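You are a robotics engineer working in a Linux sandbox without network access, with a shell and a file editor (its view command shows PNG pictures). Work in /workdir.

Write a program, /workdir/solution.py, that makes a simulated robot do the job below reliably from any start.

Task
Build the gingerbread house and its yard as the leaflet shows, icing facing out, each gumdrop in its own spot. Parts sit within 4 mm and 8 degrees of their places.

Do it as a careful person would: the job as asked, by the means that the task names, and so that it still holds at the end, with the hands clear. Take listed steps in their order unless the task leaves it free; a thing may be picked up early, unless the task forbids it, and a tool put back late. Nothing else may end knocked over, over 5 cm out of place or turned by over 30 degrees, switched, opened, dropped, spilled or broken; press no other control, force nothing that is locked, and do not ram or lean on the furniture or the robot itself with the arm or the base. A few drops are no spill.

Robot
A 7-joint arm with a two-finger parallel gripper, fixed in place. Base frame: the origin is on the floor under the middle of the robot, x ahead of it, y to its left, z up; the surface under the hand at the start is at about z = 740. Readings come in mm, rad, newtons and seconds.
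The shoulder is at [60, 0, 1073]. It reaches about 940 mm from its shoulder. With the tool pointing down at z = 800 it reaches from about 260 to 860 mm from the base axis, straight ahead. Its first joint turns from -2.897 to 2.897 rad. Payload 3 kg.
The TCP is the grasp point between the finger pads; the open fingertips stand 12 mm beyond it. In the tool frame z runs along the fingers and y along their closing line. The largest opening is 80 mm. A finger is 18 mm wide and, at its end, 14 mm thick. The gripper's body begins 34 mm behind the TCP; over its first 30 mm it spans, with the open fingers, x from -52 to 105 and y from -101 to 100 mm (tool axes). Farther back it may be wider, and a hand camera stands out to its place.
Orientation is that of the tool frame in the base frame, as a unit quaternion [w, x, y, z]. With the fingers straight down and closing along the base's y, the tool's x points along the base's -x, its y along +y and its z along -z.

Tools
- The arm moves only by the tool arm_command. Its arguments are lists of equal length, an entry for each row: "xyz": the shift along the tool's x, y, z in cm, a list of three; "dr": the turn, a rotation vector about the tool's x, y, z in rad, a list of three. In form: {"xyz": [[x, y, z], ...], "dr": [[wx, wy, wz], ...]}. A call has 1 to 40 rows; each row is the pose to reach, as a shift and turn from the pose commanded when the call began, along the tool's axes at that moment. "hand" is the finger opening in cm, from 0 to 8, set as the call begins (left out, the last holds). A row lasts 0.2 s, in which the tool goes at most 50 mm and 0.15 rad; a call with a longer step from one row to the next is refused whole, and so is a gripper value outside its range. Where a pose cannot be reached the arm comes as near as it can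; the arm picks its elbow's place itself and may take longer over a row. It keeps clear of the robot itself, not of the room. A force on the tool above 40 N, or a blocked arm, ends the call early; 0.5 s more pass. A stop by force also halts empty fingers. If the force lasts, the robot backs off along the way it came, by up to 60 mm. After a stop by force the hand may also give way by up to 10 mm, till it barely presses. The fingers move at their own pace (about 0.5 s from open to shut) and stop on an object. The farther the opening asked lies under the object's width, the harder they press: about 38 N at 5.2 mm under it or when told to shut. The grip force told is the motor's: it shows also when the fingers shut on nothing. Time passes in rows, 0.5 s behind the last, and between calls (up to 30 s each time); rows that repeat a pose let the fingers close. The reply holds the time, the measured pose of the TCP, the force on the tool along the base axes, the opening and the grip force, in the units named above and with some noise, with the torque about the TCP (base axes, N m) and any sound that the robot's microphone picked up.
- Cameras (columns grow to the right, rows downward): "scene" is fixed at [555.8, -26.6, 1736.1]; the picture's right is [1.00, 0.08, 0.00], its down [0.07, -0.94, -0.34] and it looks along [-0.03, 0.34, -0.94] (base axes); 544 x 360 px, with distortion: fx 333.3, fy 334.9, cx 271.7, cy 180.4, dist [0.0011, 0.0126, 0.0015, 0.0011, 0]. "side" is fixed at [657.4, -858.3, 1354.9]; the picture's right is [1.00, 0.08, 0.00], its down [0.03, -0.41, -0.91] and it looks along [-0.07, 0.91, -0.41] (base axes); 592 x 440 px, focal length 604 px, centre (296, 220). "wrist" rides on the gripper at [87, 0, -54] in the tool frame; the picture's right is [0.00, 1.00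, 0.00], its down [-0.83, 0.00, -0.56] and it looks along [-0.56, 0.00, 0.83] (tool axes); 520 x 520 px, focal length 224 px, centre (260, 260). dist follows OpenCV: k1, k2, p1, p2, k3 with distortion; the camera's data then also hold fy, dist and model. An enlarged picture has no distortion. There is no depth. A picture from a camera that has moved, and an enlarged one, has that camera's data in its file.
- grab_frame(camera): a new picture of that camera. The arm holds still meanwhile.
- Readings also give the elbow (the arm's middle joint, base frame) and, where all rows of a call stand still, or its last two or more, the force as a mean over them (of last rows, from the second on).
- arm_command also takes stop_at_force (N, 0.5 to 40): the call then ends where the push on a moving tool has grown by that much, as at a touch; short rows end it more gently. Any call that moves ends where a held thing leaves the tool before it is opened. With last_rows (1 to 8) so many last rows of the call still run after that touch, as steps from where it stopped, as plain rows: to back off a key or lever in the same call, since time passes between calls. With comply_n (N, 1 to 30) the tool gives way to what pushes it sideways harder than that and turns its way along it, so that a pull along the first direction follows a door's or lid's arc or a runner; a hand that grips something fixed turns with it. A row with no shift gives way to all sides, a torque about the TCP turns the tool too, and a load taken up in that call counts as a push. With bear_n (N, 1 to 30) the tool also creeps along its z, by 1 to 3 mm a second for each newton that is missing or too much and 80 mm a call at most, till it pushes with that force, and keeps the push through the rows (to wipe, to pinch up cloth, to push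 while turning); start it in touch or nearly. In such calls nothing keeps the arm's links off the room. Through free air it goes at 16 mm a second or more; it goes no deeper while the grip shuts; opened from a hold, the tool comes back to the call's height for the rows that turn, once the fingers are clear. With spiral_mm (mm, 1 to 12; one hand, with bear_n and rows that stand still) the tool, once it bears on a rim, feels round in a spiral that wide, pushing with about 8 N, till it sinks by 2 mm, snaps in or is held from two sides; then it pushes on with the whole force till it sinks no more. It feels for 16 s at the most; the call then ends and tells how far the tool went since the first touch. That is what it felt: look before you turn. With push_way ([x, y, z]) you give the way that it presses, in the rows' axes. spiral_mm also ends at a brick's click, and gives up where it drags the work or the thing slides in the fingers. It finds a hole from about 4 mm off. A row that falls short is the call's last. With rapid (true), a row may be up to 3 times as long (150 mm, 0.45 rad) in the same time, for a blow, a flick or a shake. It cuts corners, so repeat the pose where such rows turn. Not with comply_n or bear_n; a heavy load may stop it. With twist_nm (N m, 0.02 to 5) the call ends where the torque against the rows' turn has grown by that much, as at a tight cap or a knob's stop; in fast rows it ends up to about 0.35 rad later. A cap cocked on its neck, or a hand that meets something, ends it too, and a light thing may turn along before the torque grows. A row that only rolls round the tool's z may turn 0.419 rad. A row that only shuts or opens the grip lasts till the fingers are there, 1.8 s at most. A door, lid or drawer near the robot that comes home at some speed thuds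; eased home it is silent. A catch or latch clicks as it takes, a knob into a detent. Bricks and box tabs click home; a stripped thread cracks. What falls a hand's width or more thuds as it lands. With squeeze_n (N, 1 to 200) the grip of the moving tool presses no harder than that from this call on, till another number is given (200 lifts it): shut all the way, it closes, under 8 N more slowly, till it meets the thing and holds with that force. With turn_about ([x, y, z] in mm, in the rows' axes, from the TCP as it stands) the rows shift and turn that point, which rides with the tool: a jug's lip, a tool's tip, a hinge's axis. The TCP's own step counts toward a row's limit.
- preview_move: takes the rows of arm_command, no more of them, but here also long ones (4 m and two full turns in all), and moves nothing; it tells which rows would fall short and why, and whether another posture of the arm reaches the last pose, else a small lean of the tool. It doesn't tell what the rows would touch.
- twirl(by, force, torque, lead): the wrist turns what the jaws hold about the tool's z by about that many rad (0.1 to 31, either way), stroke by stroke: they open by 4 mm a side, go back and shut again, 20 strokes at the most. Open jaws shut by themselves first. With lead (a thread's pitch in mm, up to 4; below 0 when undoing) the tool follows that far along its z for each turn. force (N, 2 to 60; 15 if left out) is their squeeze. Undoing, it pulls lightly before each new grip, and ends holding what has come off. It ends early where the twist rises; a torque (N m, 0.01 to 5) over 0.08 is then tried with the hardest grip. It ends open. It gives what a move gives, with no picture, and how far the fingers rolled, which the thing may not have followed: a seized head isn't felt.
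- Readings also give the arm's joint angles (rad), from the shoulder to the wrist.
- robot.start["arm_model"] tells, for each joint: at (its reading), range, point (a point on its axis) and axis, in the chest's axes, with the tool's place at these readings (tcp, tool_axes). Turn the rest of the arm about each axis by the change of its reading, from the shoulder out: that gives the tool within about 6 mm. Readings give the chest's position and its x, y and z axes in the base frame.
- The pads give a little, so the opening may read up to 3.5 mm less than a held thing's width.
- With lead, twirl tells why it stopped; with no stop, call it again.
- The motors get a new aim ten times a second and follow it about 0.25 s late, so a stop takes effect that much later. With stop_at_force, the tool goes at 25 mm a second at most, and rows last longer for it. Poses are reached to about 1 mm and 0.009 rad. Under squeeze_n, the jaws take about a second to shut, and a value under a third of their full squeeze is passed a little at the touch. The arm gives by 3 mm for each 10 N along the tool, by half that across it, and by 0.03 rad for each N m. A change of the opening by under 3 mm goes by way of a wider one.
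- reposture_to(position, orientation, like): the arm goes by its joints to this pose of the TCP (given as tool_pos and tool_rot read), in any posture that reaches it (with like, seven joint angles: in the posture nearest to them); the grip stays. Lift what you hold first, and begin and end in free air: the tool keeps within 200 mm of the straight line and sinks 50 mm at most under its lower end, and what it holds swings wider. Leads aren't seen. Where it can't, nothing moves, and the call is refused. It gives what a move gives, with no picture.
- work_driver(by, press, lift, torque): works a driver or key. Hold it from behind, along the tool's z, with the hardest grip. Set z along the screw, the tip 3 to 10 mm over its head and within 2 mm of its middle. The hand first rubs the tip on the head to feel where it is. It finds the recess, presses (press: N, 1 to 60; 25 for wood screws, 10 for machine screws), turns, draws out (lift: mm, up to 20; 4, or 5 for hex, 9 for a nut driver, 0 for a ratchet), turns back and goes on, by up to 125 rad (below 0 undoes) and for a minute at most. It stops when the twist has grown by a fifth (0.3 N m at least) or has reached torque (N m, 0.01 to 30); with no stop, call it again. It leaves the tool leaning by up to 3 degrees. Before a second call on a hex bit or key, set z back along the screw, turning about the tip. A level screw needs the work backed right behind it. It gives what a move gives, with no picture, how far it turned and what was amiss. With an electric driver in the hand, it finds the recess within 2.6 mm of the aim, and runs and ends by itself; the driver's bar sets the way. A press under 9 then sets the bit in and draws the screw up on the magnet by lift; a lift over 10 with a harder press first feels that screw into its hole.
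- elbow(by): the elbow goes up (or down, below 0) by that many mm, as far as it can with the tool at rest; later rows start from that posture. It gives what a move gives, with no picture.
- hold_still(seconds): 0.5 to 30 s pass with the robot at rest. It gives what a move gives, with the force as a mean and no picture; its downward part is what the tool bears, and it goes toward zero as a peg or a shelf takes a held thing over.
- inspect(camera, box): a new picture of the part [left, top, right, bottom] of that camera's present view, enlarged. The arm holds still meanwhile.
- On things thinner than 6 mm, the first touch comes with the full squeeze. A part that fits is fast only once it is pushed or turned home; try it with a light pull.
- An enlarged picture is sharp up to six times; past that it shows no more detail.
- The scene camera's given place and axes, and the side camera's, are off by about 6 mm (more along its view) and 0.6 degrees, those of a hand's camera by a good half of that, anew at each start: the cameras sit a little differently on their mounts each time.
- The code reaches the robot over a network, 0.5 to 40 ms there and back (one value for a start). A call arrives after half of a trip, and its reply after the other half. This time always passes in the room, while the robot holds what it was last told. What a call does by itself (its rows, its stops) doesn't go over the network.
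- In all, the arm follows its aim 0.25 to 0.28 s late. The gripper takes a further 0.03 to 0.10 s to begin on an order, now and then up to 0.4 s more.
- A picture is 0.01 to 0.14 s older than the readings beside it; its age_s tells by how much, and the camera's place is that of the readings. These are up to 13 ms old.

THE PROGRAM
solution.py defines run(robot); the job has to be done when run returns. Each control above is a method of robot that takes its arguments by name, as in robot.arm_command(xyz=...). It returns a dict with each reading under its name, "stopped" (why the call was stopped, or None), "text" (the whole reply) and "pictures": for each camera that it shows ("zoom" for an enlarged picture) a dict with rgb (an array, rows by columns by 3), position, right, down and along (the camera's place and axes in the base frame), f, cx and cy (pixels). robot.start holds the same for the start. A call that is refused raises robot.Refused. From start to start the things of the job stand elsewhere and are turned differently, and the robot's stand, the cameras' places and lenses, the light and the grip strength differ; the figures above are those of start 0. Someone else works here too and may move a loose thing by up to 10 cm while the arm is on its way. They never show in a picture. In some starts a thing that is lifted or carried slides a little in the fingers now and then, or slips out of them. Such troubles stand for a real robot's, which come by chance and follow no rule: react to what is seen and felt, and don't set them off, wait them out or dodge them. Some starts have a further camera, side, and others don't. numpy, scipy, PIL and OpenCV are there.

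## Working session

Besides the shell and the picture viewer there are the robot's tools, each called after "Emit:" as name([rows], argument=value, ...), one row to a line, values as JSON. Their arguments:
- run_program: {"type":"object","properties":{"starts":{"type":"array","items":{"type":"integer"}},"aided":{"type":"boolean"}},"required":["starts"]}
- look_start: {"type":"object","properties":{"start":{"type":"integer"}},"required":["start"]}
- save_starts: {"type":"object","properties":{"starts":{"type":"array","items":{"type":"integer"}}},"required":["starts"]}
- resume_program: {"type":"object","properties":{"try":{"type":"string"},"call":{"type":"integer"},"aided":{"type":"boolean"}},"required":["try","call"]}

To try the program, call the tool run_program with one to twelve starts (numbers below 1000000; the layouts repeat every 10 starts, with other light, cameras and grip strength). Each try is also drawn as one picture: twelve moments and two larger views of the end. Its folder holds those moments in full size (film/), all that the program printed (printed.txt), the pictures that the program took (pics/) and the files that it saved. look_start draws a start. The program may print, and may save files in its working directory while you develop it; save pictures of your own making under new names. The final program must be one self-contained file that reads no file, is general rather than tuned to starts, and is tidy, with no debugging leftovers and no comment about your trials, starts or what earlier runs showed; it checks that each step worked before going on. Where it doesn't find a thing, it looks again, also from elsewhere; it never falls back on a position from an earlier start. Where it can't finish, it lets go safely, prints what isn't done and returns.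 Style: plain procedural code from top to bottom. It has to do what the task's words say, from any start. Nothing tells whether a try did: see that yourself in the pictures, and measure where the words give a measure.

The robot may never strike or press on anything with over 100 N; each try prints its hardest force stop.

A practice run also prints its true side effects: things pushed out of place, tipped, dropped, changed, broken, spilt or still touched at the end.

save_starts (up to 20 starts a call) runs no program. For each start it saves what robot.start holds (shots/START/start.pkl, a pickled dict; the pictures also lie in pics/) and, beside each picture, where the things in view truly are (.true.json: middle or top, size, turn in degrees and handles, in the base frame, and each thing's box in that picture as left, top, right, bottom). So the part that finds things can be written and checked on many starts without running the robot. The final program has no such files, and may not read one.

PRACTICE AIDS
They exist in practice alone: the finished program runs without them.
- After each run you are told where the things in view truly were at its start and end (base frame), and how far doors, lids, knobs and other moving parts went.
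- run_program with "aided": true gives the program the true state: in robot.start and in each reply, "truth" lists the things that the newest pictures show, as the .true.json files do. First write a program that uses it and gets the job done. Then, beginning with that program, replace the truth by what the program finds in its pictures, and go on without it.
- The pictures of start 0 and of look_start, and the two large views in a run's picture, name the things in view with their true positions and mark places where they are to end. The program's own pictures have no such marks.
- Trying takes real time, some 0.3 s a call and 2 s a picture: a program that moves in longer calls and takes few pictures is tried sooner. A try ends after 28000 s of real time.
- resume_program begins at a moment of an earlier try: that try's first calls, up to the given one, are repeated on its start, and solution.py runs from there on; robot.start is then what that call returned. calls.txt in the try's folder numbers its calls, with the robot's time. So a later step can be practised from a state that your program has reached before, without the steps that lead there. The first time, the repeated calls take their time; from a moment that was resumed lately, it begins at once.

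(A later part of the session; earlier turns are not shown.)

```bash
cd /workdir && cat src/2_see.py src/3_move.py
```

```text
# ---------------------------------------------------------------- where things are believed to be

def kind_of(name):
    return PARTS[name][0] if name in PARTS else name


def shape_of(name):
    return SHAPES[kind_of(name)]


def pose_of(cell, name):
    """cell.things holds, for each known thing, what carries it and its pose on that."""
    if name == "hand":
        return cell.tool
    carrier, pose = cell.things[name]
    return pose if carrier is None else pose_of(cell, carrier) @ pose


def carried_by(cell, carrier):
    return [name for name, (holder, _) in cell.things.items() if holder == carrier]


def solids_but(cell, names):
    return [(shape_of(name), pose_of(cell, name)) for name in cell.things if name not in names]


def fingers(tool, opening):
    return [(FINGER, tool @ frame(yaw=yaw) @ frame(y=opening / 2)) for yaw in (0, 180)]


def whole_hand(tool, opening):
    return fingers(tool, opening) + [(shape, tool) for shape in [PALM] + FITTINGS]


# ---------------------------------------------------------------- pictures

def camera_pose(picture):
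    axes = Rotation.from_matrix(np.c_[picture["right"], picture["down"], picture["along"]])
    return as_pose(np.r_[picture["position"], axes.as_rotvec()])


def make_view(picture, pose, hand=()):
    smooth = cv2.GaussianBlur(np.asarray(picture["rgb"], np.float32), (0, 0), 0.8)
    slopes = [cv2.Sobel(smooth, -1, dx, 1 - dx, scale=1 / 8) for dx in (1, 0)]
    return SimpleNamespace(rgb=smooth, slopes=slopes, pose=pose, hand=list(hand), focal=picture["f"],
                           centre=np.array([picture["cx"], picture["cy"]]) - 0.5)


def project(view, points):
    local = moved(inv(view.pose), points)
    return local[..., :2] / np.maximum(local[..., 2:], 1e-3) * view.focal + view.centre


def sample(image, pixels, outside=0):
    pixels = np.clip(pixels, -9, 9999).astype(np.float32)
    return cv2.remap(image, pixels, None, cv2.INTER_LINEAR, borderValue=outside)


def look(cell, points=None):
    """A picture from the hand camera, enlarged round the given points."""
    pose, lens = cell.tool @ cell.mount, cell.robot.start["pictures"]["wrist"]
    size = min(np.shape(lens["rgb"])[:2])
    middle, half = np.full(2, size / 2), size / 2
    if points is not None:
        wide = SimpleNamespace(pose=pose, focal=lens["f"], centre=np.array([lens["cx"], lens["cy"]]))
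        pixels = project(wide, points).clip(0, size)
        half = np.clip(np.ptp(pixels, axis=0).max() / 2 + 25, size / 8, half)
        middle = np.clip((pixels.min(0) + pixels.max(0)) / 2, half, size - half)
    reply = cell.robot.inspect(camera="wrist", box=np.r_[middle - half, middle + half].clip(0, size).tolist())
    hand = fingers(cell.tool @ frame(1, 0, 1), cell.reply["width"] - 1) + [(PALM, cell.tool @ frame(2, 0, 2))]
    return make_view(reply["pictures"]["zoom"], pose, hand)


def overview(cell):
    """An undistorted picture from the fixed camera over the table."""
    rows, columns = np.shape(cell.robot.start["pictures"]["scene"]["rgb"])[:2]
    picture = cell.robot.inspect(camera="scene", box=[0, 0, columns, rows])["pictures"]["zoom"]
    return make_view(picture, camera_pose(picture))


# ---------------------------------------------------------------- finding things by colour
# A colour is log(red / green) and log(blue / green), less the table's: a stretch from pale to deep, and a spread.

COLOURS = {
    "table": ((0.02, 0.02), (0.13, -0.18), 0.09),
    "snow": ((0.16, 0.17), (0.22, 0.11), 0.06),
    "cream": ((0.19, 0.09), (0.28, -0.02), 0.06),
    "wood": ((0.31, -0.08), (0.5, -0.38), 0.08),
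    "brown": ((0.6, -0.2), (1.1, -0.6), 0.16),
    "fir": ((-0.15, -0.4), (-0.45, -0.65), 0.14),
    "red": ((0.85, 0.05), (1.9, 0.1), 0.22),
    "green": ((-0.5, -0.4), (-1.3, -1.1), 0.2),
    "yellow": ((0.34, -0.8), (0.5, -2.4), 0.22),
    "purple": ((0.45, 0.55), (0.95, 1.25), 0.2),
}


def grid(xs, ys, z):
    return np.array([(x, y, z) for x in xs for y in ys], float)


def ring(width, depth, z, spacing=40):
    corners = np.array([(x, y, z) for x, y in rectangle(0, 0, width, depth)])
    return np.vstack([spaced(a, b, spacing) for a, b in zip(corners, np.roll(corners, 1, axis=0))])


def on_leaflet(xs, ups):
    return moved(frame(roll=60), grid(xs, ups, 0))


# name: least score, search grid, turns to try, and points of the thing with their colour and their weight
PATTERNS = {
    "board": (0.7, 6, range(0, 180, 5), [
        ("snow", ring(254, 184, 0), 0.4), ("table", ring(300, 230, -8), 0.4),
        ("snow", grid((-50, 0, 50), (-30, 30), 0), 0.2)]),
    "house rack": (0.58, 6, range(0, 180, 5), [
        ("wood", ring(136, 256, 0), 0.35), ("table", ring(174, 294, -8), 0.35),
        ("brown", grid((-30, 30), range(-115, 116, 46), 35), 0.3)]),
    "yard rack": (0.65, 6, range(0, 360, 6), [
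        ("wood", ring(162, 156, 0), 0.45), ("table", ring(200, 194, -8), 0.4),
        ("fir", grid((-55, -35, 35, 55), (60,), 25), 0.15)]),
    "leaflet": (0.7, 8, range(0, 360, 4), [
        ("snow", on_leaflet(range(-200, 201, 50), (8,)), 0.35),
        ("snow", on_leaflet((-202, -100, 0, 100, 202), (95, 180)), 0.15),
        ("table", grid(range(-200, 201, 80), (-16,), 0), 0.35), ("table", on_leaflet((-226, 226), (8,)), 0.15)]),
    "chimney": (0.65, 3, range(0, 180, 15), [
        ("cream", grid((-11, 0, 11), (-6, 6), 41), 0.7), ("cream", ring(46, 36, 41, 14), -0.7),
        ("table", ring(90, 90, 20, 30), 0.3)]),
    **{f"{colour} gumdrop": (0.65, 3, (0,), [
        (colour, grid((-4, 0, 4), (-4, 0, 4), 10), 0.7), (colour, ring(36, 36, 10, 12), -0.7),
        ("table", ring(44, 44, 10, 14), 0.3)]) for colour in SPOTS},
}


def likeness(view, colour):
    """How well each pixel matches a colour, from 0 to 1.  The table is the greenest large area in view."""
    logs = np.log(view.rgb + 4)
    tint = logs[..., ::2] - logs[..., 1:2]
    lit = cv2.blur(tint, (5, 5))[view.rgb[..., 1] >= np.percentile(view.rgb[..., 1], 25)]
    greenness = -lit @ [0.62, 0.38]
    pale, deep, spread = COLOURS[colour]
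    tint = tint - np.median(lit[greenness >= np.percentile(greenness, 80)], axis=0) - pale
    stretch = np.subtract(deep, pale)
    off = tint - np.clip(tint @ stretch / (stretch @ stretch), 0, 1)[..., None] * stretch
    return (1 / (1 + (norm(off, axis=-1) / spread) ** 4)).astype(np.float32)


def covered_by(view, solids):
    mask = np.zeros(view.rgb.shape[:2], np.uint8)
    for shape, pose in solids:
        points = moved(pose, shape.points)
        points = points[moved(inv(view.pose), points)[:, 2] > 5]
        if len(points):
            cv2.fillConvexPoly(mask, cv2.convexHull(project(view, points).astype(np.int32)), 1)
    return mask > 0


def guesses(view, name, middle, reach, others):
    """The poses round a point at which a thing's colours match a view best, each with its score."""
    _, step, turns, pattern = PATTERNS[name]
    known = covered_by(view, others + view.hand)
    size = 2 * reach // step + 1
    pad = int(max(norm(points[:, :2], axis=1).max() for _, points, _ in pattern) / step) + 2
    ticks = (np.arange(size + 2 * pad) - pad) * step - reach
    floor = np.stack(np.meshgrid(ticks, ticks, [0], indexing="ij"), -1)[:, :, 0] + middle
    layers = []
    for colour, points, weight in pattern:
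        match = np.where(known, np.float32(0.2), likeness(view, colour))
        for height in np.unique(points[:, 2]):
            layer = sample(match, project(view, floor + [0, 0, height]), 0.2) * (weight / len(points))
            layers.append((layer, points[points[:, 2] == height]))
    best, best_turn = np.zeros((size, size), np.float32), np.zeros((size, size))
    for turn in turns:
        score = np.zeros_like(best)
        for layer, points in layers:
            for i, j, _ in np.round(moved(frame(yaw=turn), points) / step).astype(int) + pad:
                score += layer[i:i + size, j:j + size]
        best_turn[score > best] = turn
        best = np.maximum(best, score)
    floor = floor[pad:-pad, pad:-pad]
    for _ in range(2):
        peak = np.unravel_index(best.argmax(), best.shape)
        yield best[peak], frame(*floor[peak], yaw=best_turn[peak])
        best[norm(floor - floor[peak], axis=-1) < 12 * step] = 0


# ---------------------------------------------------------------- measuring things by their edges

def slab_edges(shape, eye):
    """Points, directions and weights of the edges that face the eye.  Creases count less than silhouettes."""
    point, way, first, second = np.moveaxis(shape.edges, 1, 0)
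    sight = unit(eye - point)
    facing = np.stack([(first * sight).sum(1), (second * sight).sum(1)])
    cosine = (first * second).sum(1, keepdims=True)
    crease = (facing.min(0) > 0.03) & (cosine[:, 0] < 0.99)
    grazed = unit(np.cross(way, sight))
    grazed *= np.sign((grazed * (first + second)).sum(1, keepdims=True))
    out = np.where((facing.min(0) > 0.03)[:, None], unit(first + second), grazed)
    point = point + BEVEL * (out - (first + second) / (1 + cosine))
    seen = facing.max(0) > 0.03
    return point[seen], way[seen], np.where(crease, 0.3, 1)[seen]


def lathed_edges(shape, eye):
    """Points, directions and weights along the silhouette of a turned shape."""
    ahead = unit(shape.points.mean(0) - eye)
    rays = shape.points - eye
    flat = rays @ np.linalg.svd(ahead[None])[2][1:].T / (rays @ ahead)[:, None]
    hull = cv2.convexHull((1000 * flat).astype(np.float32), returnPoints=False).ravel()
    hull = np.r_[hull, hull[0]]
    length = np.r_[0, np.cumsum(norm(np.diff(flat[hull], axis=0), axis=1))]
    stations = np.linspace(0, length[-1], 60, endpoint=False)
    point = np.stack([np.interp(stations, length, axis) for axis in shape.points[hull].T], -1)
    return point, unit(np.roll(point, 1, axis=0) - np.roll(point, -1, axis=0)), np.ones(len(point))


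def edge_profiles(view, members, pose, others, span):
    """For each edge sample in sight: how strong an edge the picture has across it, pixel by pixel, how many
    pixels it moves with each of the pose's six freedoms, and its weight.  span is how far the pose may be off."""
    eye, found = view.pose[:3, 3], []
    for shape, at in members:
        point, way, weight = (lathed_edges if shape.turned else slab_edges)(shape, moved(inv(pose @ at), eye))
        found.append((moved(at, point), way @ at[:3, :3].T, weight))
    local, way, weight = (np.concatenate(column) for column in zip(*found))
    pixel = project(view, moved(pose, local))
    seen = ((pixel > 3) & (pixel < np.array(view.rgb.shape[1::-1]) - 4)).all(1)
    seen[seen] = ~hidden(moved(pose, local[seen]), eye, view.hand + others + [(s, pose @ at) for s, at in members])
    if not seen.any():
        return None
    local, way, weight, pixel = local[seen], way[seen], weight[seen], pixel[seen]
    along = unit(project(view, moved(pose, local + 0.1 * way)) - pixel)
    across = along[:, ::-1] * [-1, 1]
    rates = np.stack([((project(view, moved(pose @ as_pose(step), local)) - pixel) * across).sum(1) / 1e-4
                      for step in 1e-4 * np.eye(6)], -1)
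    reach = int(min(norm(rates * span, axis=1).max() * 1.5, 150)) + 6
    line = pixel[:, None] + np.arange(-reach, reach + 1)[:, None] * across[:, None]
    slope = np.stack([sample(image, line) for image in view.slopes], -1)
    strength = (norm(np.einsum("nscd,nd->nsc", slope, across), axis=-1)
                - 0.7 * norm(np.einsum("nscd,nd->nsc", slope, along), axis=-1)).clip(0)
    brightness = sample(view.rgb, line[:, reach - 3:reach + 4]).mean((1, 2))
    return strength / (1.5 + 0.04 * brightness)[:, None], rates, weight


def best_shift(profiles, span):
    """The step within the span, on a grid, that lays the most samples on edges."""
    steps = np.array(list(itertools.product(*[np.linspace(-s, s, 13) if s else [0] for s in span])))
    score = 0
    for strength, rates, weight in profiles:
        blur = np.median(norm(rates * span, axis=1)) / 12 + 0.5
        offsets = np.arange(-int(3 * blur), int(3 * blur) + 1)
        response = ndimage.grey_dilation(strength / (1 + strength), structure=-0.1 * (offsets[None] / blur) ** 2)
        index = np.round(steps @ rates.T + strength.shape[1] // 2).astype(int).clip(0, strength.shape[1] - 1)
        score = score + response[np.arange(len(weight)), index] @ weight
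    return steps[np.argmax(score - 0.3 * norm(steps / (span + 1e-9), axis=1))]


def nearest_edges(strength, window):
    """The offset in pixels and the clearness, from 0 to 1, of the best edge near the middle of each profile."""
    left, middle, right = strength[:, :-2], strength[:, 1:-1], strength[:, 2:]
    offsets = np.arange(middle.shape[1]) - middle.shape[1] // 2
    clear = middle / (1 + middle) * ((middle > left) & (middle >= right))
    chosen = np.arange(len(middle)), np.argmax(clear ** 2 * np.exp(-0.5 * (offsets / window) ** 2), axis=1)
    fraction = 0.5 * (right - left)[chosen] / np.maximum((2 * middle - left - right)[chosen], 1e-6)
    return offsets[chosen[1]] + fraction.clip(-0.5, 0.5), clear[chosen]


def freedoms(x=0, y=0, z=0, roll=0, pitch=0, yaw=0):
    return np.r_[x, y, z, np.radians([roll, pitch, yaw])]


def fit(views, members, pose, others, span, play=None, telling=(1, 1, 1)):
    """Fit a rigid group of shapes to views.  The pose is searched within span, then refined within play.
    Returns the pose and the share of the edges in sight that were found.  For that share, an edge counts
    the more, the more it tells about shifts along the telling axes."""
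    play = span if play is None else play
    searching, rounds, share = span.any(), 3, 0
    while rounds:
        profiles = [edge_profiles(view, members, pose, others, span * searching) for view in views]
        profiles = [profile for profile in profiles if profile]
        if sum(len(weight) for _, _, weight in profiles) < 12:
            return pose, 0
        rates, weight = (np.concatenate([profile[k] for profile in profiles]) for k in (1, 2))
        if searching:
            pose = pose @ as_pose(best_shift(profiles, span))
            span = span / 3
            searching = np.median(norm(rates * span, axis=1)) > 2
            continue
        offset, clear = np.concatenate([nearest_edges(profile[0], rounds) for profile in profiles], axis=1)
        slopes, step = rates * play, np.zeros(6)
        for scale in (rounds, 1, 0.7, 0.5, 0.5):
            trust = weight * clear ** 2 / (1 + ((offset - slopes @ step) / scale) ** 2)
            step = np.linalg.solve(slopes.T * trust @ slopes + np.eye(6), slopes.T * trust @ offset)
        pose = pose @ as_pose(step * play)
        near = np.maximum(1.2, 0.4 * norm(rates[:, :3], axis=1))
        share = np.average(np.clip(5 * clear - 1.5, 0, 1) * np.exp(-((offset - slopes @ step) / near) ** 2),
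                           weights=weight * (0.1 + norm(unit(rates[:, :3]) * telling, axis=1)))
        rounds -= 1
    return pose, share


# ---------------------------------------------------------------- moving

ROW_MM = 42
ROW_DEGREES = 7.5
UPPER_ARM, LOWER_ARM, ELBOW_OFFSET, WRIST_OFFSET, TOOL_LENGTH = 327, 393, 84, 88, 207
CRUISE = 290    # height of the tool over the table on its way from place to place


def note(cell, reply):
    w, x, y, z = reply["tool_rot"]
    cell.reply = reply
    cell.tool = as_pose(np.r_[reply["tool_pos"], Rotation.from_quat([x, y, z, w]).as_rotvec()])


def as_rows(start, poses):
    steps = np.array([as_step(inv(start) @ pose) for pose in poses])
    for before, turn in zip(steps[:, 3:], steps[1:, 3:]):
        other_way = turn - 2 * np.pi * unit(turn)
        if norm(other_way - before) < norm(turn - before):
            turn[:] = other_way
    return {"xyz": (steps[:, :3] / 10).tolist(), "dr": steps[:, 3:].tolist()}


def follow(cell, poses, **options):
    """Run through poses, one for each row.  Tells whether the arm got to the end without a stop."""
    poses = [cell.tool] + poses
    for k in range(1, len(poses), 40):
        note(cell, cell.robot.arm_command(**as_rows(poses[k - 1], poses[k:k + 40]), **options))
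        if cell.reply["stopped"]:
            return False
    return True


def line(start, goal, pace=ROW_MM):
    length, angle = apart(start, goal)
    count = int(max(length / pace, angle / ROW_DEGREES)) + 1
    return [start @ as_pose(as_step(inv(start) @ goal) * k / count) for k in range(1, count + 1)]


def go(cell, goal, pace=20):
    return follow(cell, line(cell.tool, goal, pace) + [goal])


def feel(cell, goal, force=5, pace=4):
    """Go slowly and stop at a touch."""
    return follow(cell, line(cell.tool, goal, pace) + [goal], stop_at_force=force)


def set_fingers(cell, opening):
    follow(cell, [cell.tool] * 3, hand=opening / 10)


def settle(cell, goal, rider, tolerance):
    """Correct the tool's pose until a frame that rides with it is where the goal has it, above all along its y."""
    for attempt in range(8):
        miss = moved(goal, rider[:3, 3]) - moved(cell.tool, rider[:3, 3])
        along, across, _ = (miss * [1, 1, 0]) @ (goal @ rider)[:3, :3]
        askew = apart(cell.tool, goal)[1] > 0.55
        if np.hypot(0.6 * along, across) < tolerance + 0.04 * attempt and abs(miss[2]) < 1 and not askew:
            break
        if not feel(cell, goal if askew else frame(*miss * np.where(abs(miss) > 1.5, 1, 0.7)) @ cell.tool):
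            return False
    return np.hypot(along, across) < 2


def to_polar(cell, tool, spin_near=None):
    """A tool pose as bearing, radius and height from the shoulder, two leans and a spin, angles in degrees."""
    x, y, z = tool[:3, 3] - cell.shoulder
    bearing = np.degrees(np.arctan2(y, x))
    turn = (frame(yaw=-bearing) @ tool @ frame(pitch=180))[:3, :3]
    aside, outward, spin = Rotation.from_matrix(turn).as_euler("XYZ", degrees=True)
    near = cell.easy_spin if spin_near is None else spin_near
    return np.array([bearing, np.hypot(x, y), z, aside, outward, (spin - near + 180) % 360 - 180 + near])


def from_polar(cell, polar):
    bearing, radius, z, aside, outward, spin = polar
    return (frame(*cell.shoulder, yaw=bearing) @ frame(radius, 0, z, roll=aside) @ frame(pitch=outward)
            @ frame(yaw=spin, pitch=180))


def aloft(cell, polar):
    return np.array([polar[0], np.clip(polar[1], 340, 720), cell.table + CRUISE - cell.shoulder[2], 0, 0, polar[5]])


def route(cell, goals):
    """The rows of a way that rises, swings round the robot and comes down to each of the goals in turn."""
    stops = [to_polar(cell, cell.tool, -np.degrees(cell.reply["joint angles"][6]))]
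    for goal in goals:
        stops += [aloft(cell, stops[-1]), aloft(cell, to_polar(cell, goal)), to_polar(cell, goal)]
    poses = []
    for start, end in zip(stops, stops[1:]):
        swing, outward, rise, *leans, spin = end - start
        length = norm([np.radians(swing) * max(start[1], end[1]), outward, rise])
        count = int(max(length / ROW_MM, (norm(leans) + abs(swing + spin)) / ROW_DEGREES)) + 1
        poses += [from_polar(cell, polar) for polar in np.linspace(start, end, count + 1)[1:]]
    return poses


def reachable(cell, goals):
    poses = route(cell, goals)
    stride = len(poses) // 30 + 1
    kept = [pose for k, pose in enumerate(poses) if k % stride == 0 or any(np.allclose(pose, g) for g in goals)]
    return "would fall short" not in cell.robot.preview_move(**as_rows(cell.tool, kept))


def raise_elbow(cell):
    """If the elbow has swung aside, rise to cruising height and bring it back over the arm."""
    if abs(cell.reply["joint angles"][2]) > 0.7:
        polar = aloft(cell, to_polar(cell, cell.tool))
        goal = from_polar(cell, polar)
        go(cell, goal, ROW_MM)
        with contextlib.suppress(cell.robot.Refused):
            note(cell, cell.robot.reposture_to(
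                position=goal[:3, 3].tolist(),
                orientation=np.roll(Rotation.from_matrix(goal[:3, :3]).as_quat(), 1).tolist(),
                like=np.radians([polar[0], 10, 0, 115, 0, 55, -polar[5]]).tolist()))


def travel(cell, goal, **options):
    """Go to a pose in free air, over the top of everything.  Tells whether the tool got there."""
    raise_elbow(cell)
    poses = route(cell, [goal])
    if not follow(cell, poses[:-1] + line(poses[-2], goal, ROW_MM / 3) + [goal], **options):
        return False
    length, angle = apart(cell.tool, goal)
    return length < 15 and angle < 4


def wrist_of(cell, tool):
    """The axes of the forearm at the wrist for a tool pose, with the elbow up."""
    back, flange = -tool[:3, 2], moved(tool, (0, 0, -TOOL_LENGTH))
    wrist, left = flange, np.cross([0, 0, 1], flange - cell.shoulder)
    for _ in range(4):
        reach = wrist - cell.shoulder
        along = min((reach @ reach + UPPER_ARM ** 2 - LOWER_ARM ** 2) / (2 * norm(reach)), UPPER_ARM)
        elbow = cell.shoulder + along * unit(reach) + np.sqrt(UPPER_ARM ** 2 - along ** 2) * unit(np.cross(reach, left))
        axis = unit(elbow - wrist + ELBOW_OFFSET * unit(np.cross(wrist - elbow, left)))
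        hinge = unit(np.cross(back, axis))
        hinge = hinge if hinge @ left > 0 else -hinge
        wrist = flange + WRIST_OFFSET * np.cross(back, hinge)
    return np.vstack([np.c_[axis, np.cross(hinge, axis), hinge, wrist], [0, 0, 0, 1]])


def strain(cell, tool):
    """How near a pose takes the arm to the ends of its reach, to a straight wrist and to the ends of its turn."""
    wrist = wrist_of(cell, tool)
    stretch, hand = norm(wrist[:3, 3] - cell.shoulder), inv(wrist) @ tool
    bend = np.degrees(np.arctan2(-hand[1, 2], -hand[0, 2]))
    spin = (np.degrees(np.arctan2(-hand[2, 0], hand[2, 1])) - cell.easy_spin + 180) % 360 - 180
    if stretch > 718:
        return np.inf
    return norm(np.maximum(0, [(stretch - 660) / 20, (300 - stretch) / 20, (20 - bend) / 16, (abs(spin) - 130) / 15])) ** 2
```

```bash
cd /workdir && cat src/4_find.py src/4_stray.py
```

```text
# ---------------------------------------------------------------- keeping track of things

ENOUGH = 0.47   # share of a thing's edges that has to be found in a picture


def put(cell, name, carrier, pose):
    cell.things[name] = carrier, pose if carrier is None else inv(pose_of(cell, carrier)) @ pose


def members_of(cell, name):
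    return [(shape_of(name), np.eye(4))] + [(shape_of(part), cell.things[part][1]) for part in carried_by(cell, name)]


def points_of(cell, name):
    return np.vstack([moved(pose_of(cell, name) @ at, shape.points) for shape, at in members_of(cell, name)])


def measure(cell, name, views, span, play=None, guess=None):
    """Fit a thing, with all that it carries, to views."""
    others = solids_but(cell, [name] + carried_by(cell, name))
    return fit(views, members_of(cell, name), pose_of(cell, name) if guess is None else guess, others, span, play)


def track(cell, name, views):
    """Update the place of a thing that stands on the table.  Tells whether it is still about where it was."""
    shape = shape_of(name)
    pose, share = measure(cell, name, views, freedoms(5, 5, yaw=0 if shape.turned else 200 / shape.high[0]))
    if share > ENOUGH:
        put(cell, name, None, pose)
    return share > ENOUGH


def viewpoint(cell, point, spin=0):
    """A pose at cruising height from which the hand camera sees a point past the fingers."""
    polar = to_polar(cell, frame(*point, pitch=180))
    polar[5] = spin
    beside = from_polar(cell, polar) @ frame(x=70)
    return from_polar(cell, aloft(cell, to_polar(cell, beside)))


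def wide_views(cell, views):
    """The views given, then new ones, first from here and then from all over the table."""
    yield from list(views)
    for radius, swing in [(None, None)] + list(itertools.product((560, 340), (-35, 35, 0, -75, 75))):
        if radius:
            travel(cell, from_polar(cell, aloft(cell, [cell.ahead + swing, radius, 0, 0, 0, 0])))
        for take in (overview, look):
            views.append(take(cell))
            yield views[-1]


def confirm(cell, name, guess):
    """Look closely at a guessed place and measure the thing there.  Tells whether it is that thing."""
    put(cell, name, None, guess)
    travel(cell, viewpoint(cell, guess[:3, 3]))
    points = points_of(cell, name)
    view = look(cell, np.vstack([points + shift for shift in ring(50, 50, 0)]))
    others = solids_but(cell, [name] + carried_by(cell, name))
    score, guess = next(guesses(view, name, guess[:3, 3], 12 * PATTERNS[name][1], others))
    shape = shape_of(name)
    span = freedoms(9, 9, yaw=0 if shape.turned else np.clip(400 / shape.high[0], 5, 25))
    play = span + freedoms(z=5, roll=1, pitch=1) * (name == "leaflet" or not cell.calibrated)
    flips = (0, 180) if name in STANDS else (0, 60, 120) if name == "chimney" else (0,)
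    pose, share = max((measure(cell, name, [view], span, play, guess @ frame(yaw=flip)) for flip in flips),
                      key=lambda result: result[1])
    put(cell, name, None, pose)
    return score > PATTERNS[name][0] - 0.15 and share > ENOUGH


def seek(cell, name, views):
    """Find a thing anywhere on the table."""
    level = cell.table + (PLATE if name in STANDS else 0)
    for view in wide_views(cell, views):
        for score, guess in guesses(view, name, (0, 0, level), 1100, solids_but(cell, [name] + carried_by(cell, name))):
            if score > PATTERNS[name][0] and confirm(cell, name, guess):
                return
    raise RuntimeError(f"the {name} was not found")


def seek_again(cell, name):
    """Find a thing that has been moved.  A half-empty rack can look alike from both ends, so a rack is taken
    to have turned the shorter way."""
    before = pose_of(cell, name)
    if not confirm(cell, name, before):
        seek(cell, name, [])
    if name in RACKS and apart(before, pose_of(cell, name))[1] > 90:
        put(cell, name, None, pose_of(cell, name) @ frame(yaw=180))


def calibrate(cell):
    """Measure the hand camera's mount and the table's height from views of the board from all round."""
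    board, tools, views = upright(pose_of(cell, "board")), [], []
    for spin, lean, away in ((-90, 10, 290), (-20, -40, 260), (45, 5, 300), (110, -40, 280), (180, 0, 270)):
        polar = to_polar(cell, board @ frame(pitch=180))
        polar[5] = spin
        tool = from_polar(cell, polar) @ frame(pitch=-lean)
        go(cell, tool @ frame(*-moved(cell.mount, (0, -0.15 * away, away))), ROW_MM)
        follow(cell, [cell.tool] * 2)
        tools.append(cell.tool)
        views.append(look(cell, points_of(cell, "board")))
    points = SHAPES["board"].points
    for span in (freedoms(12, 12, yaw=2), freedoms()):
        fits = [measure(cell, "board", [view], span, freedoms(5, 5, 5, 1, 1, 1)) for view in views]
        seen = [(view, tool, project(view, moved(pose, points)))
                for view, tool, (pose, share) in zip(views, tools, fits) if share > ENOUGH]
        if len(seen) < 4:
            raise RuntimeError("the board could not be measured")

        def misfit(values):
            put(cell, "board", None, board @ frame(*values[6:]))
            for view, tool in zip(views, tools):
                view.pose = tool @ cell.mount @ frame(*values[:6])
            return np.ravel([project(view, points_of(cell, "board")) - pixels for view, _, pixels in seen])

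        best = least_squares(misfit, np.zeros(10), loss="soft_l1", f_scale=0.5).x
        misfit(best)
    cell.mount = cell.mount @ frame(*best[:6])
    cell.table = pose_of(cell, "board")[2, 3] - PLATE
    cell.calibrated = True


def survey(cell):
    views = []
    seek(cell, "board", views)
    calibrate(cell)
    for rack in RACKS:
        cell.things.update({name: (rack, at) for name, (_, holder, at, _) in PARTS.items() if holder == rack})
        seek(cell, rack, views)
    for name in ["leaflet"] + [name for name in PARTS if name not in cell.things]:
        seek(cell, name, views)


# ---------------------------------------------------------------- finding a part that has fallen

ICED = "gable", "wall", "door", "roof"
NEARBY = 130    # how far round a point a part is sought at a time


def views_round(cell, point, reach):
    views = []
    for spin in (-90, 0, 90, 180):
        travel(cell, viewpoint(cell, point, spin))
        views.append(look(cell, point + ring(2 * reach, 2 * reach, 0)))
    return views


def foreground(cell, name, view):
    """How likely each pixel is to show a lost part: it is no bare table or stand, no known thing, and no part
    of what reaches out of the picture, as the floor does."""
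    bare = likeness(view, "table")
    for stand in STANDS:
        inside = covered_by(view, [(SHAPES[stand], pose_of(cell, stand))])
        bare[inside] = likeness(view, "snow" if stand == "board" else "wood")[inside]
    odd = np.maximum(1 - bare, likeness(view, "cream")) if kind_of(name) == "fence" else 1 - bare
    odd = ndimage.grey_opening(ndimage.grey_closing(odd, 3), 5)
    known = covered_by(view, solids_but(cell, [name, *STANDS]) + view.hand)
    blobs = ndimage.label(ndimage.binary_opening((odd > 0.8) & ~known, iterations=6))[0]
    outer = np.isin(blobs, np.r_[blobs[8], blobs[-9], blobs[:, 8], blobs[:, -9]]) & (blobs > 0)
    return cv2.GaussianBlur(np.where(known, 0.6 * odd, odd * ~outer), (0, 0), 2)


def silhouette_fits(cell, name, views, point):
    """Scores and poses round a point at which a part matches the foreground of all views, by a random descent."""
    masks, shape = [foreground(cell, name, view) for view in views], shape_of(name)
    random, middle, count = np.random.default_rng(0), (shape.low + shape.high) / 2, 600
    cloud = random.uniform(shape.low - 8, shape.high + 8, (4000, 3)) * [1, shape.turned, 1]
    depth = distance(shape, cloud)
    inner, outer = cloud[abs(depth + 2) < 1][:60] - middle, cloud[abs(depth - 6) < 2][:60] - middle

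    def filled(places):
        return np.mean([sample(mask, project(view, places), 0.3) for mask, view in zip(masks, views)], axis=(0, 2))

    places = random.uniform((-NEARBY, -NEARBY, 0), (NEARBY, NEARBY, 60), (30000, 3)) + [*point[:2], cell.table]
    places = places[np.argsort(-filled(places[:, None] + 0.3 * inner[:10]))[:count]]
    turns, scores = Rotation.random(count, random).as_matrix(), np.full(count, -9.0)
    for stride in np.geomspace(30, 1, 400):
        steps = random.normal(0, stride, (count, 6)) * (random.random((count, 6)) < 0.4)
        new_places = places + steps[:, :3] / 2
        new_turns = Rotation.from_rotvec(steps[:, 3:] / norm(shape.high - shape.low)).as_matrix() @ turns
        body, halo = (points @ new_turns.transpose(0, 2, 1) + new_places[:, None] for points in (inner, outer))
        unsupported = abs(body[..., 2].min(1) - cell.table - 11) - 9
        new_scores = filled(body) - 0.6 * filled(halo) - 0.02 * unsupported.clip(0)
        better = new_scores > scores
        places[better], turns[better], scores[better] = new_places[better], new_turns[better], new_scores[better]
    while scores.max() > 0.25:
        best = scores.argmax()
        pose = as_pose(np.r_[places[best], Rotation.from_matrix(turns[best]).as_rotvec()])
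        for flip in (0, 180):
            yield scores[best], pose @ frame(pitch=flip) @ frame(*-middle)
        scores[(norm(places - places[best], axis=1) < 10) & (abs(turns[:, :, 2] @ pose[:3, 2]) > 0.95)] = 0


def icing_vote(name, pose, views):
    """Above 0 if the views show white lines on a cookie's front or none on its back, else below."""
    shape, vote = shape_of(name), 0
    face = np.random.default_rng(0).uniform(shape.low, shape.high, (1500, 3)) * [1, 0, 1]
    face = moved(pose, face[distance(shape, face) < -2])
    for view in views:
        facing = unit(face[0] - view.pose[:3, 3]) @ pose[:3, 1]
        lines = view.rgb[..., 2] / (ndimage.grey_opening(view.rgb[..., 2], 11) + 4)
        white = sample(lines, project(view, face - 4 * np.sign(facing) * pose[:3, 1])[None]) > 1.4
        vote += facing ** 3 * np.clip(white.mean() / 0.05 - 1, -1, 1)
    return vote


def fit_freely(cell, name, views, guess):
    shape = shape_of(name)
    middle = frame(*(shape.points.min(0) + shape.points.max(0)) / 2)
    pose, others, turn = guess @ middle, solids_but(cell, [name]), 250 / norm(shape.high - shape.low)
    spin = 0 if shape.turned else turn
    for span in (freedoms(3, 3, 3), freedoms(0, 0, 0, 2 * turn, 2 * turn, 2 * spin), freedoms(2, 2, 2)):
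        pose, share = fit(views, [(shape, inv(middle))], pose, others, span, freedoms(3, 3, 3, turn, turn, spin))
    return pose @ inv(middle), share


def overlaps(cell, name, pose):
    """Whether a part at a pose would lie inside other things."""
    points = shape_of(name).points
    core = moved(pose, points * [0.5 if shape_of(name).turned else 0.9, 0, 0.9] + [0, 0, 0.1 * points[:, 2].mean()])
    return any(np.mean(distance(shape, moved(inv(other @ shape.at), core)) < -1) > 0.15
               for shape, other in solids_but(cell, [name]))


def locate(cell, name, views, point, likely):
    """The pose of a lost part in views round a point, or None.  Of poses that look alike, the one turned least
    from the first of the likely poses is taken, unless the icing says otherwise."""
    found = (pair for pair in silhouette_fits(cell, name, views, point) if not overlaps(cell, name, pair[1]))
    best, merit = None, 0
    for score, guess in list(itertools.islice(found, 16)) + [(0.5, pose) for pose in likely]:
        pose, share = fit_freely(cell, name, views, guess)
        if share > 0.55 and score + share > merit and not overlaps(cell, name, pose):
            best, merit = pose, score + share
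    if best is None:
        return None
    if shape_of(name).turned:
        return best @ frame(yaw=np.degrees(np.arctan2(best[2, 1], best[2, 0])))
    alike = [best, best @ frame(z=ROOF, pitch=180)] if kind_of(name) == "roof" else [best]
    alike += [pose @ frame(yaw=180) for pose in alike]
    best = min(alike, key=lambda pose: apart(pose, likely[0])[1])
    return best @ frame(yaw=180) if kind_of(name) in ICED and icing_vote(name, best, views) < -0.7 else best


def misplacement(name, pose, place):
    """How far a part at a pose stands out of the room that it would fill at a place."""
    return distance(shape_of(name), moved(inv(place) @ pose, shape_of(name).points)).max()


def find_stray(cell, name):
    """Find a part that is not where it should be, first there and then farther off.  Tells whether it turns out
    to sit in its place on the board."""
    _, rack, slot, place = PARTS[name]
    last = pose_of(cell, name)
    del cell.things[name]
    for x, y in [(0, 0)] + arc(0, 0, 1.7 * NEARBY, 0, 315, 8):
        point = np.array([last[0, 3] + x, last[1, 3] + y, cell.table + PLATE])
        views = views_round(cell, point, NEARBY)
        for stand in STANDS:
            if norm(pose_of(cell, stand)[:3, 3] - point) < 1.2 * NEARBY and not track(cell, stand, views):
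                seek_again(cell, stand)
        pose = locate(cell, name, views, point, [last] + ([pose_of(cell, rack) @ slot] if rack else []))
        if pose is None:
            continue
        if misplacement(name, pose, pose_of(cell, "board") @ place) < 2.5:
            cell.things[name] = "board", place
            return True
        put(cell, name, None, pose)
        cell.strays.add(name)
        return False
    raise RuntimeError(f"the {name} is lost")
```

```bash
cd /workdir && cat src/5_build.py
```

```text
# ---------------------------------------------------------------- choosing a grip

FACES, EDGES, ANY = (0, 180), (90, 270), range(0, 360, 30)

# kind: ways to hold it, the best first, each with the grasp point, the hand's turns there and the width
HOLDS = {
    "gable": [(frame(z=80), FACES, 7)],
    "wall": [(frame(z=43), FACES, 7)],
    "door": [(frame(0, y, 20), EDGES, 30) for y in (-7, -9)],
    "gumdrop": [(frame(z=z), ANY, 18.5) for z in (19.5, 21.5)],
    "roof": [(frame(z=ROOF - 4), FACES, 7)],
    "chimney": [(frame(z=32), FACES, 22), (frame(z=30), EDGES, 32)],
    "forked tree": [(frame(z=48), FACES, 7)],
    "pointed tree": [(frame(x, 0, z), FACES, 7) for x, z in ((0, 78), (0, 80), (5, 80), (-5, 80))],
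    "stick": [(frame(z=38), ANY, 10)],
    "fence": [(frame(z=19), FACES, 7), (frame(z=17), EDGES, 60)],
}
# kind: further ways to hold it when it has fallen
STRAY_HOLDS = {
    "gable": [(frame(z=92), FACES, 7)] + [(frame(65.5 * side, 0, 48.5, pitch=45 * side), EDGES, 6.5) for side in (1, -1)],
    "wall": [(frame(x, 0, 45), FACES, 7) for x in (32, -32)] + [(frame(x, 0, 22, pitch=90), EDGES, 63) for x in (0, 15, -15)],
    "door": [(frame(z=23), EDGES, 30), (frame(z=34), FACES, 7)],
    "roof": [(frame(x, 0, ROOF - 4), FACES, 7) for x in (52, -52)],
    "forked tree": [(frame(z=36.5), EDGES, 47)],
    "pointed tree": [(frame(z=36.5), EDGES, 47), (frame(z=64), EDGES, 29)],
    "stick": [(frame(z=z), FACES, 10) for z in (2, 20)],
}
# kind: the turns about its upright axis under which it looks the same
SAME = {"gumdrop": ANY, "stick": ANY, "chimney": FACES, "fence": FACES, "forked tree": FACES, "pointed tree": FACES}
CLEARING = frame(95, -55)   # a stretch of the board that stays empty


def rest_for(name):
    _, rack, slot, _ = PARTS[name]
    return (rack, slot) if rack else ("board", CLEARING)


def spots_for(cell, name):
    """Where a part may be let go: at its place, or else where it can stand to be gripped anew.  Each spot has
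    a rank, a carrier, the part's pose as it is let go and its pose afterward."""
    kind, _, _, place = PARTS[name]
    carrier, rest = rest_for(name)
    alike = [frame(yaw=turn) for turn in SAME.get(kind, (0,))]
    if kind == "stick" and name in cell.strays:
        alike += [pose @ frame(z=40, pitch=180) for pose in alike]
    spots = [(0, "board", place @ pose, place) for pose in alike]
    if kind == "roof" and "roof" in map(kind_of, cell.done):
        # The second roof is let go steeper than it will lie, to leave room for a finger at the ridge.
        spots = [(0, "board", place @ frame(0, 3.5, 1.5, roll=15) @ frame(y=-3.5), place)]
    if cell.things[name][0] != carrier or name in cell.strays:
        rests = [rest] if kind in SAME else [rest, rest @ frame(yaw=180)]
        spots += [(1, carrier, rest @ pose, rest) for rest in rests for pose in alike]
    if cell.things[name][0] != carrier and name in cell.strays and kind == "wall":
        # A wall that lay flat is held by its top and its tab, so it first stands on its side in a gable's slot.
        on_side = [rest_for("back gable")[1] @ frame(z=30.8, yaw=yaw, pitch=pitch) @ frame(z=-26.8)
                   for yaw in FACES for pitch in (90, -90)]
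        spots += [(2, carrier, pose, pose) for pose in on_side]
    return [SimpleNamespace(rank=rank, final=rank == 0, carrier=carrier, at=at, after=after)
            for rank, carrier, at, after in spots]


def crowding(cell, name, tool, opening):
    """The cost of the hand's nearness to other things at a pose and on the way down to it."""
    cost = 0
    hands = [whole_hand(backed(tool, distance), opening) for distance in (0, 20, 40)]
    hands[0] += [(shape, wrist_of(cell, tool)) for shape in FOREARM]
    others = solids_but(cell, [name])
    for pieces, least, ample in ((slice(2), 0.2, 2.5), (slice(2, None), 2, 12)):
        solids = [piece for hand in hands for piece in hand[pieces]]
        lowest = min(moved(pose, shape.points)[:, 2].min() for shape, pose in solids)
        room = min(gap(solids, others), lowest - cell.table)
        if room <= least:
            return np.inf
        cost += 4 * max(0, (ample - room) / (ample - least)) ** 2
    return cost


def effort(cell, name, tool, opening, known):
    """The cost of a pose of the hand.  A pose near one that has failed costs more."""
    key = opening, *tool.round(2).flat
    if tool[2, 2] > -0.5:
        return np.inf
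    if key not in known:
        cost = strain(cell, tool) + 2 * sum(max(apart(tool, failed)) < 15 for failed in cell.failed)
        known[key] = cost + crowding(cell, name, tool, opening) if cost < 50 else np.inf
    return known[key]


def plans_for(cell, name, grip, width, known):
    """The ways to set a part down that is held with a grip, which is the tool's pose in the part's axes."""
    release = width + (4 if kind_of(name) == "roof" else 8)
    plans = []
    for spot in spots_for(cell, name):
        tool = pose_of(cell, spot.carrier) @ spot.at @ grip
        plans.append(SimpleNamespace(**vars(spot), name=name, grip=grip, width=width, release=release, tools=[tool],
                                     lost=False, cost=20 * spot.rank + effort(cell, name, tool, release, known)))
    return [plan for plan in plans if plan.cost < np.inf]


def grips_on(cell, name):
    """Cost, grip and width of each way to hold a part.  One that has fallen may be held from any side, and with
    no more than the lower corners of the pads, so that the fingers clear what it lies on."""
    kind, pose = kind_of(name), pose_of(cell, name)
    holds, leans, shallows = HOLDS[kind], range(-50, 51, 10), (0,)
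    if name in cell.strays:
        holds, leans, shallows = holds + STRAY_HOLDS.get(kind, []), range(-180, 180, 10), (0, 0.5, 0.72, 0.84)
    for rank, (point, turns, width) in enumerate(holds):
        for yaw, lean, shallow in itertools.product(turns, leans, shallows):
            grip = point @ frame(yaw=yaw, pitch=lean, roll=180)
            slant, _, down = (pose @ grip)[2, :3]
            grip = grip @ frame(np.copysign(9.25, slant) * shallow, 0, -12 * shallow)
            if down < -0.5 and (name not in cell.strays or gap(whole_hand(grip, width + 4), [(SHAPES[kind], np.eye(4))]) > 0):
                yield 3 * min(rank, 2) + 6 * shallow + (np.arccos(min(-down, 1)) / 0.44) ** 2, grip, width


def grips_for(cell, name):
    """The plans for a part that leave the hand room both where it is and where it goes."""
    known, plans = {}, []
    for cost, grip, width in grips_on(cell, name):
        tool = pose_of(cell, name) @ grip
        cost += effort(cell, name, tool, width + 14, known)
        for plan in plans_for(cell, name, grip, width, known) if cost < np.inf else ():
            plan.cost += cost + abs(to_polar(cell, tool)[5] - to_polar(cell, plan.tools[0])[5]) / 500
            plan.tools.insert(0, tool)
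            plans.append(plan)
    return plans


def cheapest(cell, plans):
    """The best of the plans that the arm can carry out, or None."""
    raise_elbow(cell)
    plans = sorted(plans, key=lambda plan: plan.cost)
    return next((plan for plan in plans[:40] if reachable(cell, plan.tools)), None)


def choose(cell, plans, final=True):
    """The best plan, if possible one that is final or, as asked, one that is not."""
    for wanted in (final, not final):
        plan = cheapest(cell, [plan for plan in plans if plan.final == wanted])
        if plan:
            return plan
    raise RuntimeError("the hand has no room or no reach")


# ---------------------------------------------------------------- picking

def holding(cell):
    return cell.reply["width"] > 2.5


def grasp(cell, plan):
    """Close the fingers on a part.  Tells whether they hold it; if not, its place is measured anew."""
    name = plan.name
    stand = cell.things[name][0] or name
    if not travel(cell, backed(plan.tools[0], 60), hand=(plan.width + 14) / 10):
        cell.failed.append(plan.tools[0])
        return False
    if name not in cell.strays and not track(cell, stand, [look(cell, points_of(cell, stand))]):
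        seek_again(cell, stand)
        return False
    goal = pose_of(cell, name) @ plan.grip
    go(cell, backed(goal, 42))
    feel(cell, goal)
    if apart(cell.tool, goal)[0] < 3.5:
        settle(cell, goal, np.eye(4), 0.7)
        x, _, z, _, pitch, _ = as_step(inv(cell.tool) @ goal)
        plan.held = as_pose([x, 0, z, 0, pitch, 0]) @ inv(plan.grip)
        set_fingers(cell, 0)
        if abs(cell.reply["width"] - plan.width + 1) < 2 + plan.width / 8:
            return True
        set_fingers(cell, plan.width + 14)
    go(cell, backed(cell.tool, 60))
    cell.failed.append(goal)
    find_stray(cell, name)
    return False


def make_room(cell, name):
    """Draw a rack a little aside, by a part that stands in it, if that lets the hand take a part to its place.
    Tells whether there was such a way."""
    for handle, way in itertools.product(("left roof", "left stick"), ((1, 0), (-1, 0), (0, -1), (0, 1))):
        rack = PARTS[handle][1]
        if cell.things[handle][0] != rack or rack in cell.drawn:
            continue
        before = pose_of(cell, rack)
        shift = frame(*30 * before[:3, :2] @ way)
        put(cell, rack, None, shift @ before)
        helps = (gap([(SHAPES[rack], shift @ before)], solids_but(cell, [rack] + carried_by(cell, rack))) > 3
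                 and cheapest(cell, [plan for plan in grips_for(cell, name) if plan.final]))
        put(cell, rack, None, before)
        plan = helps and cheapest(cell, grips_for(cell, handle))
        if not plan:
            continue
        if grasp(cell, plan):
            cell.drawn.append(rack)
            feel(cell, shift @ cell.tool, 12, 2)
            set_fingers(cell, plan.width + 14)
            go(cell, raised(cell.tool, 60))
            put(cell, rack, None, shift @ before)
            seek_again(cell, rack)
        return True
    return False


def pick(cell, name):
    """Take a part from where it stands.  Returns the plan for it."""
    for _ in range(6):
        plans = grips_for(cell, name)
        plan = cheapest(cell, [plan for plan in plans if plan.final])
        if plan is None and name not in cell.strays and make_room(cell, name):
            continue
        plan = plan or choose(cell, plans, final=False)
        if grasp(cell, plan):
            cell.things[name] = "hand", plan.held
            follow(cell, [raised(cell.tool, height) for height in (2, 4, 7, 10, 14, 22, 35, 50, 60, 60)])
            return plan
    raise RuntimeError(f"the {name} could not be picked up")


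def measure_held(cell, name, view):
    """Measure the part in the hand, which may have slid or turned between the pads.  The larger a slide, the
    better it has to explain the picture.  Tells whether the part was seen."""
    members, others = [(shape_of(name), cell.things[name][1])], solids_but(cell, [name])
    best, merit = fit([view], members, cell.tool, others, freedoms(), freedoms(0.2, 0.3, 0.2, 0.2, 0.1, 0.3), (1, 0, 1))
    seen = merit > ENOUGH
    depth = int(12 - moved(members[0][1], shape_of(name).points)[:, 2].min())
    for x, z, pitch in sorted(itertools.product((-7, 0, 7), range(-7, depth + 3, 7), range(-32, 33, 8)), key=norm):
        if merit > 0.95 - 0.045 * np.sqrt(norm([x, z, pitch])):
            break
        pose, share = fit([view], members, cell.tool @ frame(x, 0, z, pitch=pitch), others,
                          freedoms(4, 0, 4, pitch=4.5), freedoms(1, 0.3, 1, 0.2, 1, 0.3), (1, 0, 1))
        doubt = 0.045 * np.sqrt(norm(apart(cell.tool, pose)))
        if share - doubt > merit and share > 0.6:
            best, merit, seen = pose, share - doubt, True
    if seen:
        put(cell, name, "hand", best @ members[0][1])
    return seen


def look_at_held(cell, plan):
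    """Measure the held part unless other parts hide it.  Returns the view and whether the plan still suits."""
    points = points_of(cell, plan.name)
    view = look(cell, np.vstack([points, points + 15 * cell.tool[:3, 2]]))
    parts = solids_but(cell, [plan.name] + list(STANDS))
    seen = holding(cell) and (hidden(points, view.pose[:3, 3], parts).mean() > 0.1
                              or measure_held(cell, plan.name, view))
    shift, turn = apart(np.eye(4), cell.things[plan.name][1] @ plan.grip)
    return view, seen and shift < 4 and turn < 4


# ---------------------------------------------------------------- placing

# kind: the height over its place at which it arrives, how it is held aside on the way down past the gables,
# and the heights at which it has to enter something narrow
HOVER = {"door": 135, "wall": 110, "pointed tree": 100}
ASIDE = {"door": frame(y=-10), "wall": frame(yaw=18)}
GATES = {"gumdrop": (5,), "roof": (), "chimney": (), "pointed tree": (64, 36)}
NUDGES = (0, 0), (0, 0), (1.5, 0), (-1.5, 0), (0, 0.9), (0, -0.9), (3, 0), (-3, 0)


def look_at_work(cell, plan):
    """Measure the held part and what it is to be set on.  Tells whether the plan still suits them."""
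    close, suits = look_at_held(cell, plan)
    plan.lost = not track(cell, plan.carrier, [close, look(cell, points_of(cell, plan.carrier))])
    return suits and not plan.lost


def aim(cell, plan, height, offset=np.eye(4)):
    """The tool's pose with the held part at a height over its spot."""
    return raised(pose_of(cell, plan.carrier) @ plan.at @ offset, height) @ inv(cell.things[plan.name][1])


def height_left(cell, plan):
    return pose_of(cell, plan.name)[2, 3] - (pose_of(cell, plan.carrier) @ plan.at)[2, 3]


def enter(cell, plan, gate, nudge):
    """Bring the held part over a narrow opening and a little way into it."""
    if feel(cell, aim(cell, plan, gate + 5, nudge)):
        if settle(cell, aim(cell, plan, gate + 2, nudge), cell.things[plan.name][1], 0.3):
            feel(cell, raised(cell.tool, gate - 4.5 - height_left(cell, plan)), 5, 2)
            if gate - 3 < height_left(cell, plan) < gate - 0.6:
                feel(cell, raised(cell.tool, -5), 9, 1.5)
    return height_left(cell, plan) < gate - 3


def push_home(cell, plan, force):
    """Lower the held part until it bears on something."""
    for _ in range(3):
        free = feel(cell, raised(cell.tool, -max(height_left(cell, plan), 0) - 1.5 - 0.3 * force), force, 1.5)
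        if height_left(cell, plan) < 1 and (not free or cell.reply["ft_force"][2] > 2):
            return


def seat(cell, plan):
    """Work the held part into its spot by feel.  Tells whether it sits there."""
    gates = GATES.get(kind_of(plan.name), (TAB,)) if plan.final else () if plan.carrier == "board" else (TAB,)
    feel(cell, aim(cell, plan, max(gates, default=8) + 12))
    if not look_at_work(cell, plan):
        return False
    for nudge in NUDGES:
        if not gates:
            settle(cell, aim(cell, plan, 5), cell.things[plan.name][1], 0.4)
        if all(enter(cell, plan, gate, frame(*nudge)) for gate in gates):
            push_home(cell, plan, 7 if gates else 2.5)
        if abs(height_left(cell, plan)) < 1.6:
            return holding(cell)
        if not look_at_work(cell, plan):
            return False
        if abs(height_left(cell, plan)) < (4 if TAB in gates else 2.5):
            return True
        go(cell, raised(cell.tool, max(max(gates, default=0) + 6 - height_left(cell, plan), 4)), 4)
    return False


def bring_down(cell, plan):
    """Carry the held part over its spot and seat it.  Tells whether it sits there; if not, it is lifted again."""
    kind = kind_of(plan.name) if plan.final else None
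    hover, aside = HOVER.get(kind, 45), ASIDE.get(kind, np.eye(4))
    going = travel(cell, aim(cell, plan, hover, aside)) and look_at_work(cell, plan)
    if going and kind in ASIDE:
        going = (settle(cell, aim(cell, plan, hover - 30, aside), cell.things[plan.name][1], 0.4)
                 and feel(cell, aim(cell, plan, 40, aside)) and feel(cell, aim(cell, plan, 40), 10))
    if going and seat(cell, plan):
        return True
    if kind in ASIDE and height_left(cell, plan) < 45:
        go(cell, raised(cell.tool, 40 - height_left(cell, plan)), 4)
        go(cell, aim(cell, plan, 40, aside), 4)
    go(cell, raised(cell.tool, max(hover - height_left(cell, plan), 0)), 6)
    return False


def place(cell, plan):
    """Set the held part in a spot and let it go.  Returns the plan followed, or None if the part fell.
    A part that will not go into its place is stood where it can be gripped anew."""
    name, suits = plan.name, look_at_held(cell, plan)[1]
    for attempt in range(7):
        if not holding(cell):
            return None
        if attempt or not suits:
            plan = choose(cell, plans_for(cell, name, inv(cell.things[name][1]), plan.width, {}), attempt < 3)
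        if bring_down(cell, plan):
            break
        cell.failed.append(plan.tools[-1])
        if plan.lost:
            seek_again(cell, plan.carrier)
    else:
        raise RuntimeError(f"the {name} does not go in")
    set_fingers(cell, plan.release)
    cell.things[name] = plan.carrier, plan.after
    if plan.rank < 2:
        cell.strays.discard(name)
    if kind_of(name) == "roof":
        go(cell, cell.tool @ frame(z=-30), 3)
    go(cell, backed(cell.tool, 50), 10)
    return plan


def let_go(cell):
    """Lower what the hand still holds onto its resting place, let go of it at the touch, and rise."""
    for name in carried_by(cell, "hand") if holding(cell) else ():
        carrier, rest = rest_for(name)
        goal = min((pose_of(cell, carrier) @ rest @ frame(yaw=turn) @ inv(cell.things[name][1]) for turn in FACES),
                   key=lambda tool: strain(cell, tool))
        if goal[2, 2] > -0.5:
            goal = frame(*goal[:3, 3] - cell.tool[:3, 3]) @ cell.tool
        travel(cell, raised(goal, 130))
        feel(cell, goal)
        set_fingers(cell, min(cell.reply["width"] + 10, 80))
        go(cell, backed(cell.tool, 50), 10)
    go(cell, from_polar(cell, aloft(cell, to_polar(cell, cell.tool))))


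# ---------------------------------------------------------------- the job

def stands_right(cell, name, views):
    pose, share = measure(cell, name, views, freedoms(2, 2, roll=3), freedoms(1, 1, 0.5, 2, 1, 1))
    shift, turn = apart(pose_of(cell, name), pose)
    return share > ENOUGH and shift < 4 and turn < 8


def verify(cell, name):
    """Look, if need be from several sides, whether a part stands where it was let go."""
    carrier = cell.things[name][0]
    for spin in (None, 0, 90, 180, -90):
        if spin is not None:
            travel(cell, viewpoint(cell, pose_of(cell, name)[:3, 3], spin))
        views = [look(cell, points_of(cell, carrier))]
        if track(cell, carrier, views) and stands_right(cell, name, views):
            return True
    return False


def install(cell, name):
    for _ in range(8):
        plan = place(cell, pick(cell, name))
        in_place = plan.final if plan and verify(cell, name) else find_stray(cell, name)
        if in_place:
            cell.done.append(name)
            return
    raise RuntimeError(f"the {name} could not be set in its place")


def build_order(cell):
    """The leaflet's order.  Of the two roofs, the one nearer the robot comes first."""
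    order, robot = list(PARTS), moved(inv(pose_of(cell, "board")), cell.shoulder)
    first = order.index("left roof")
    order[first:first + 2] = sorted(order[first:first + 2], key=lambda name: norm(PARTS[name][3][:3, 3] - robot))
    return order


def look_over(cell):
    """Check the finished work from all sides and put right what has shifted.  The roofs hide the walls."""
    views = views_round(cell, pose_of(cell, "board")[:3, 3], 150)
    if not track(cell, "board", views):
        seek_again(cell, "board")
        views = views_round(cell, pose_of(cell, "board")[:3, 3], 150)
    for name in [name for name in cell.done if kind_of(name) != "wall" and not stands_right(cell, name, views)]:
        cell.done.remove(name)
        if find_stray(cell, name):
            cell.done.append(name)
        else:
            install(cell, name)


def run(robot):
    start, arm = robot.start, robot.start["arm_model"]
    cell = SimpleNamespace(robot=robot, things={}, strays=set(), done=[], drawn=[], failed=[], table=740,
                           calibrated=False, easy_spin=-np.degrees(np.mean(arm["range"][6])),
                           shoulder=np.add(start["chest position"], arm["point"][0] @ np.array(start["chest axes"])))
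    note(cell, start)
    cell.mount = inv(cell.tool) @ camera_pose(start["pictures"]["wrist"])
    cell.ahead = to_polar(cell, cell.tool)[0]
    try:
        survey(cell)
        for name in build_order(cell):
            install(cell, name)
        look_over(cell)
    except (RuntimeError, robot.Refused) as trouble:
        with contextlib.suppress(robot.Refused):
            let_go(cell)
        print(f"Stopped: {trouble}.  Not in place: {', '.join(name for name in PARTS if name not in cell.done)}.")
    else:
        print("The house and its yard are built.")
```

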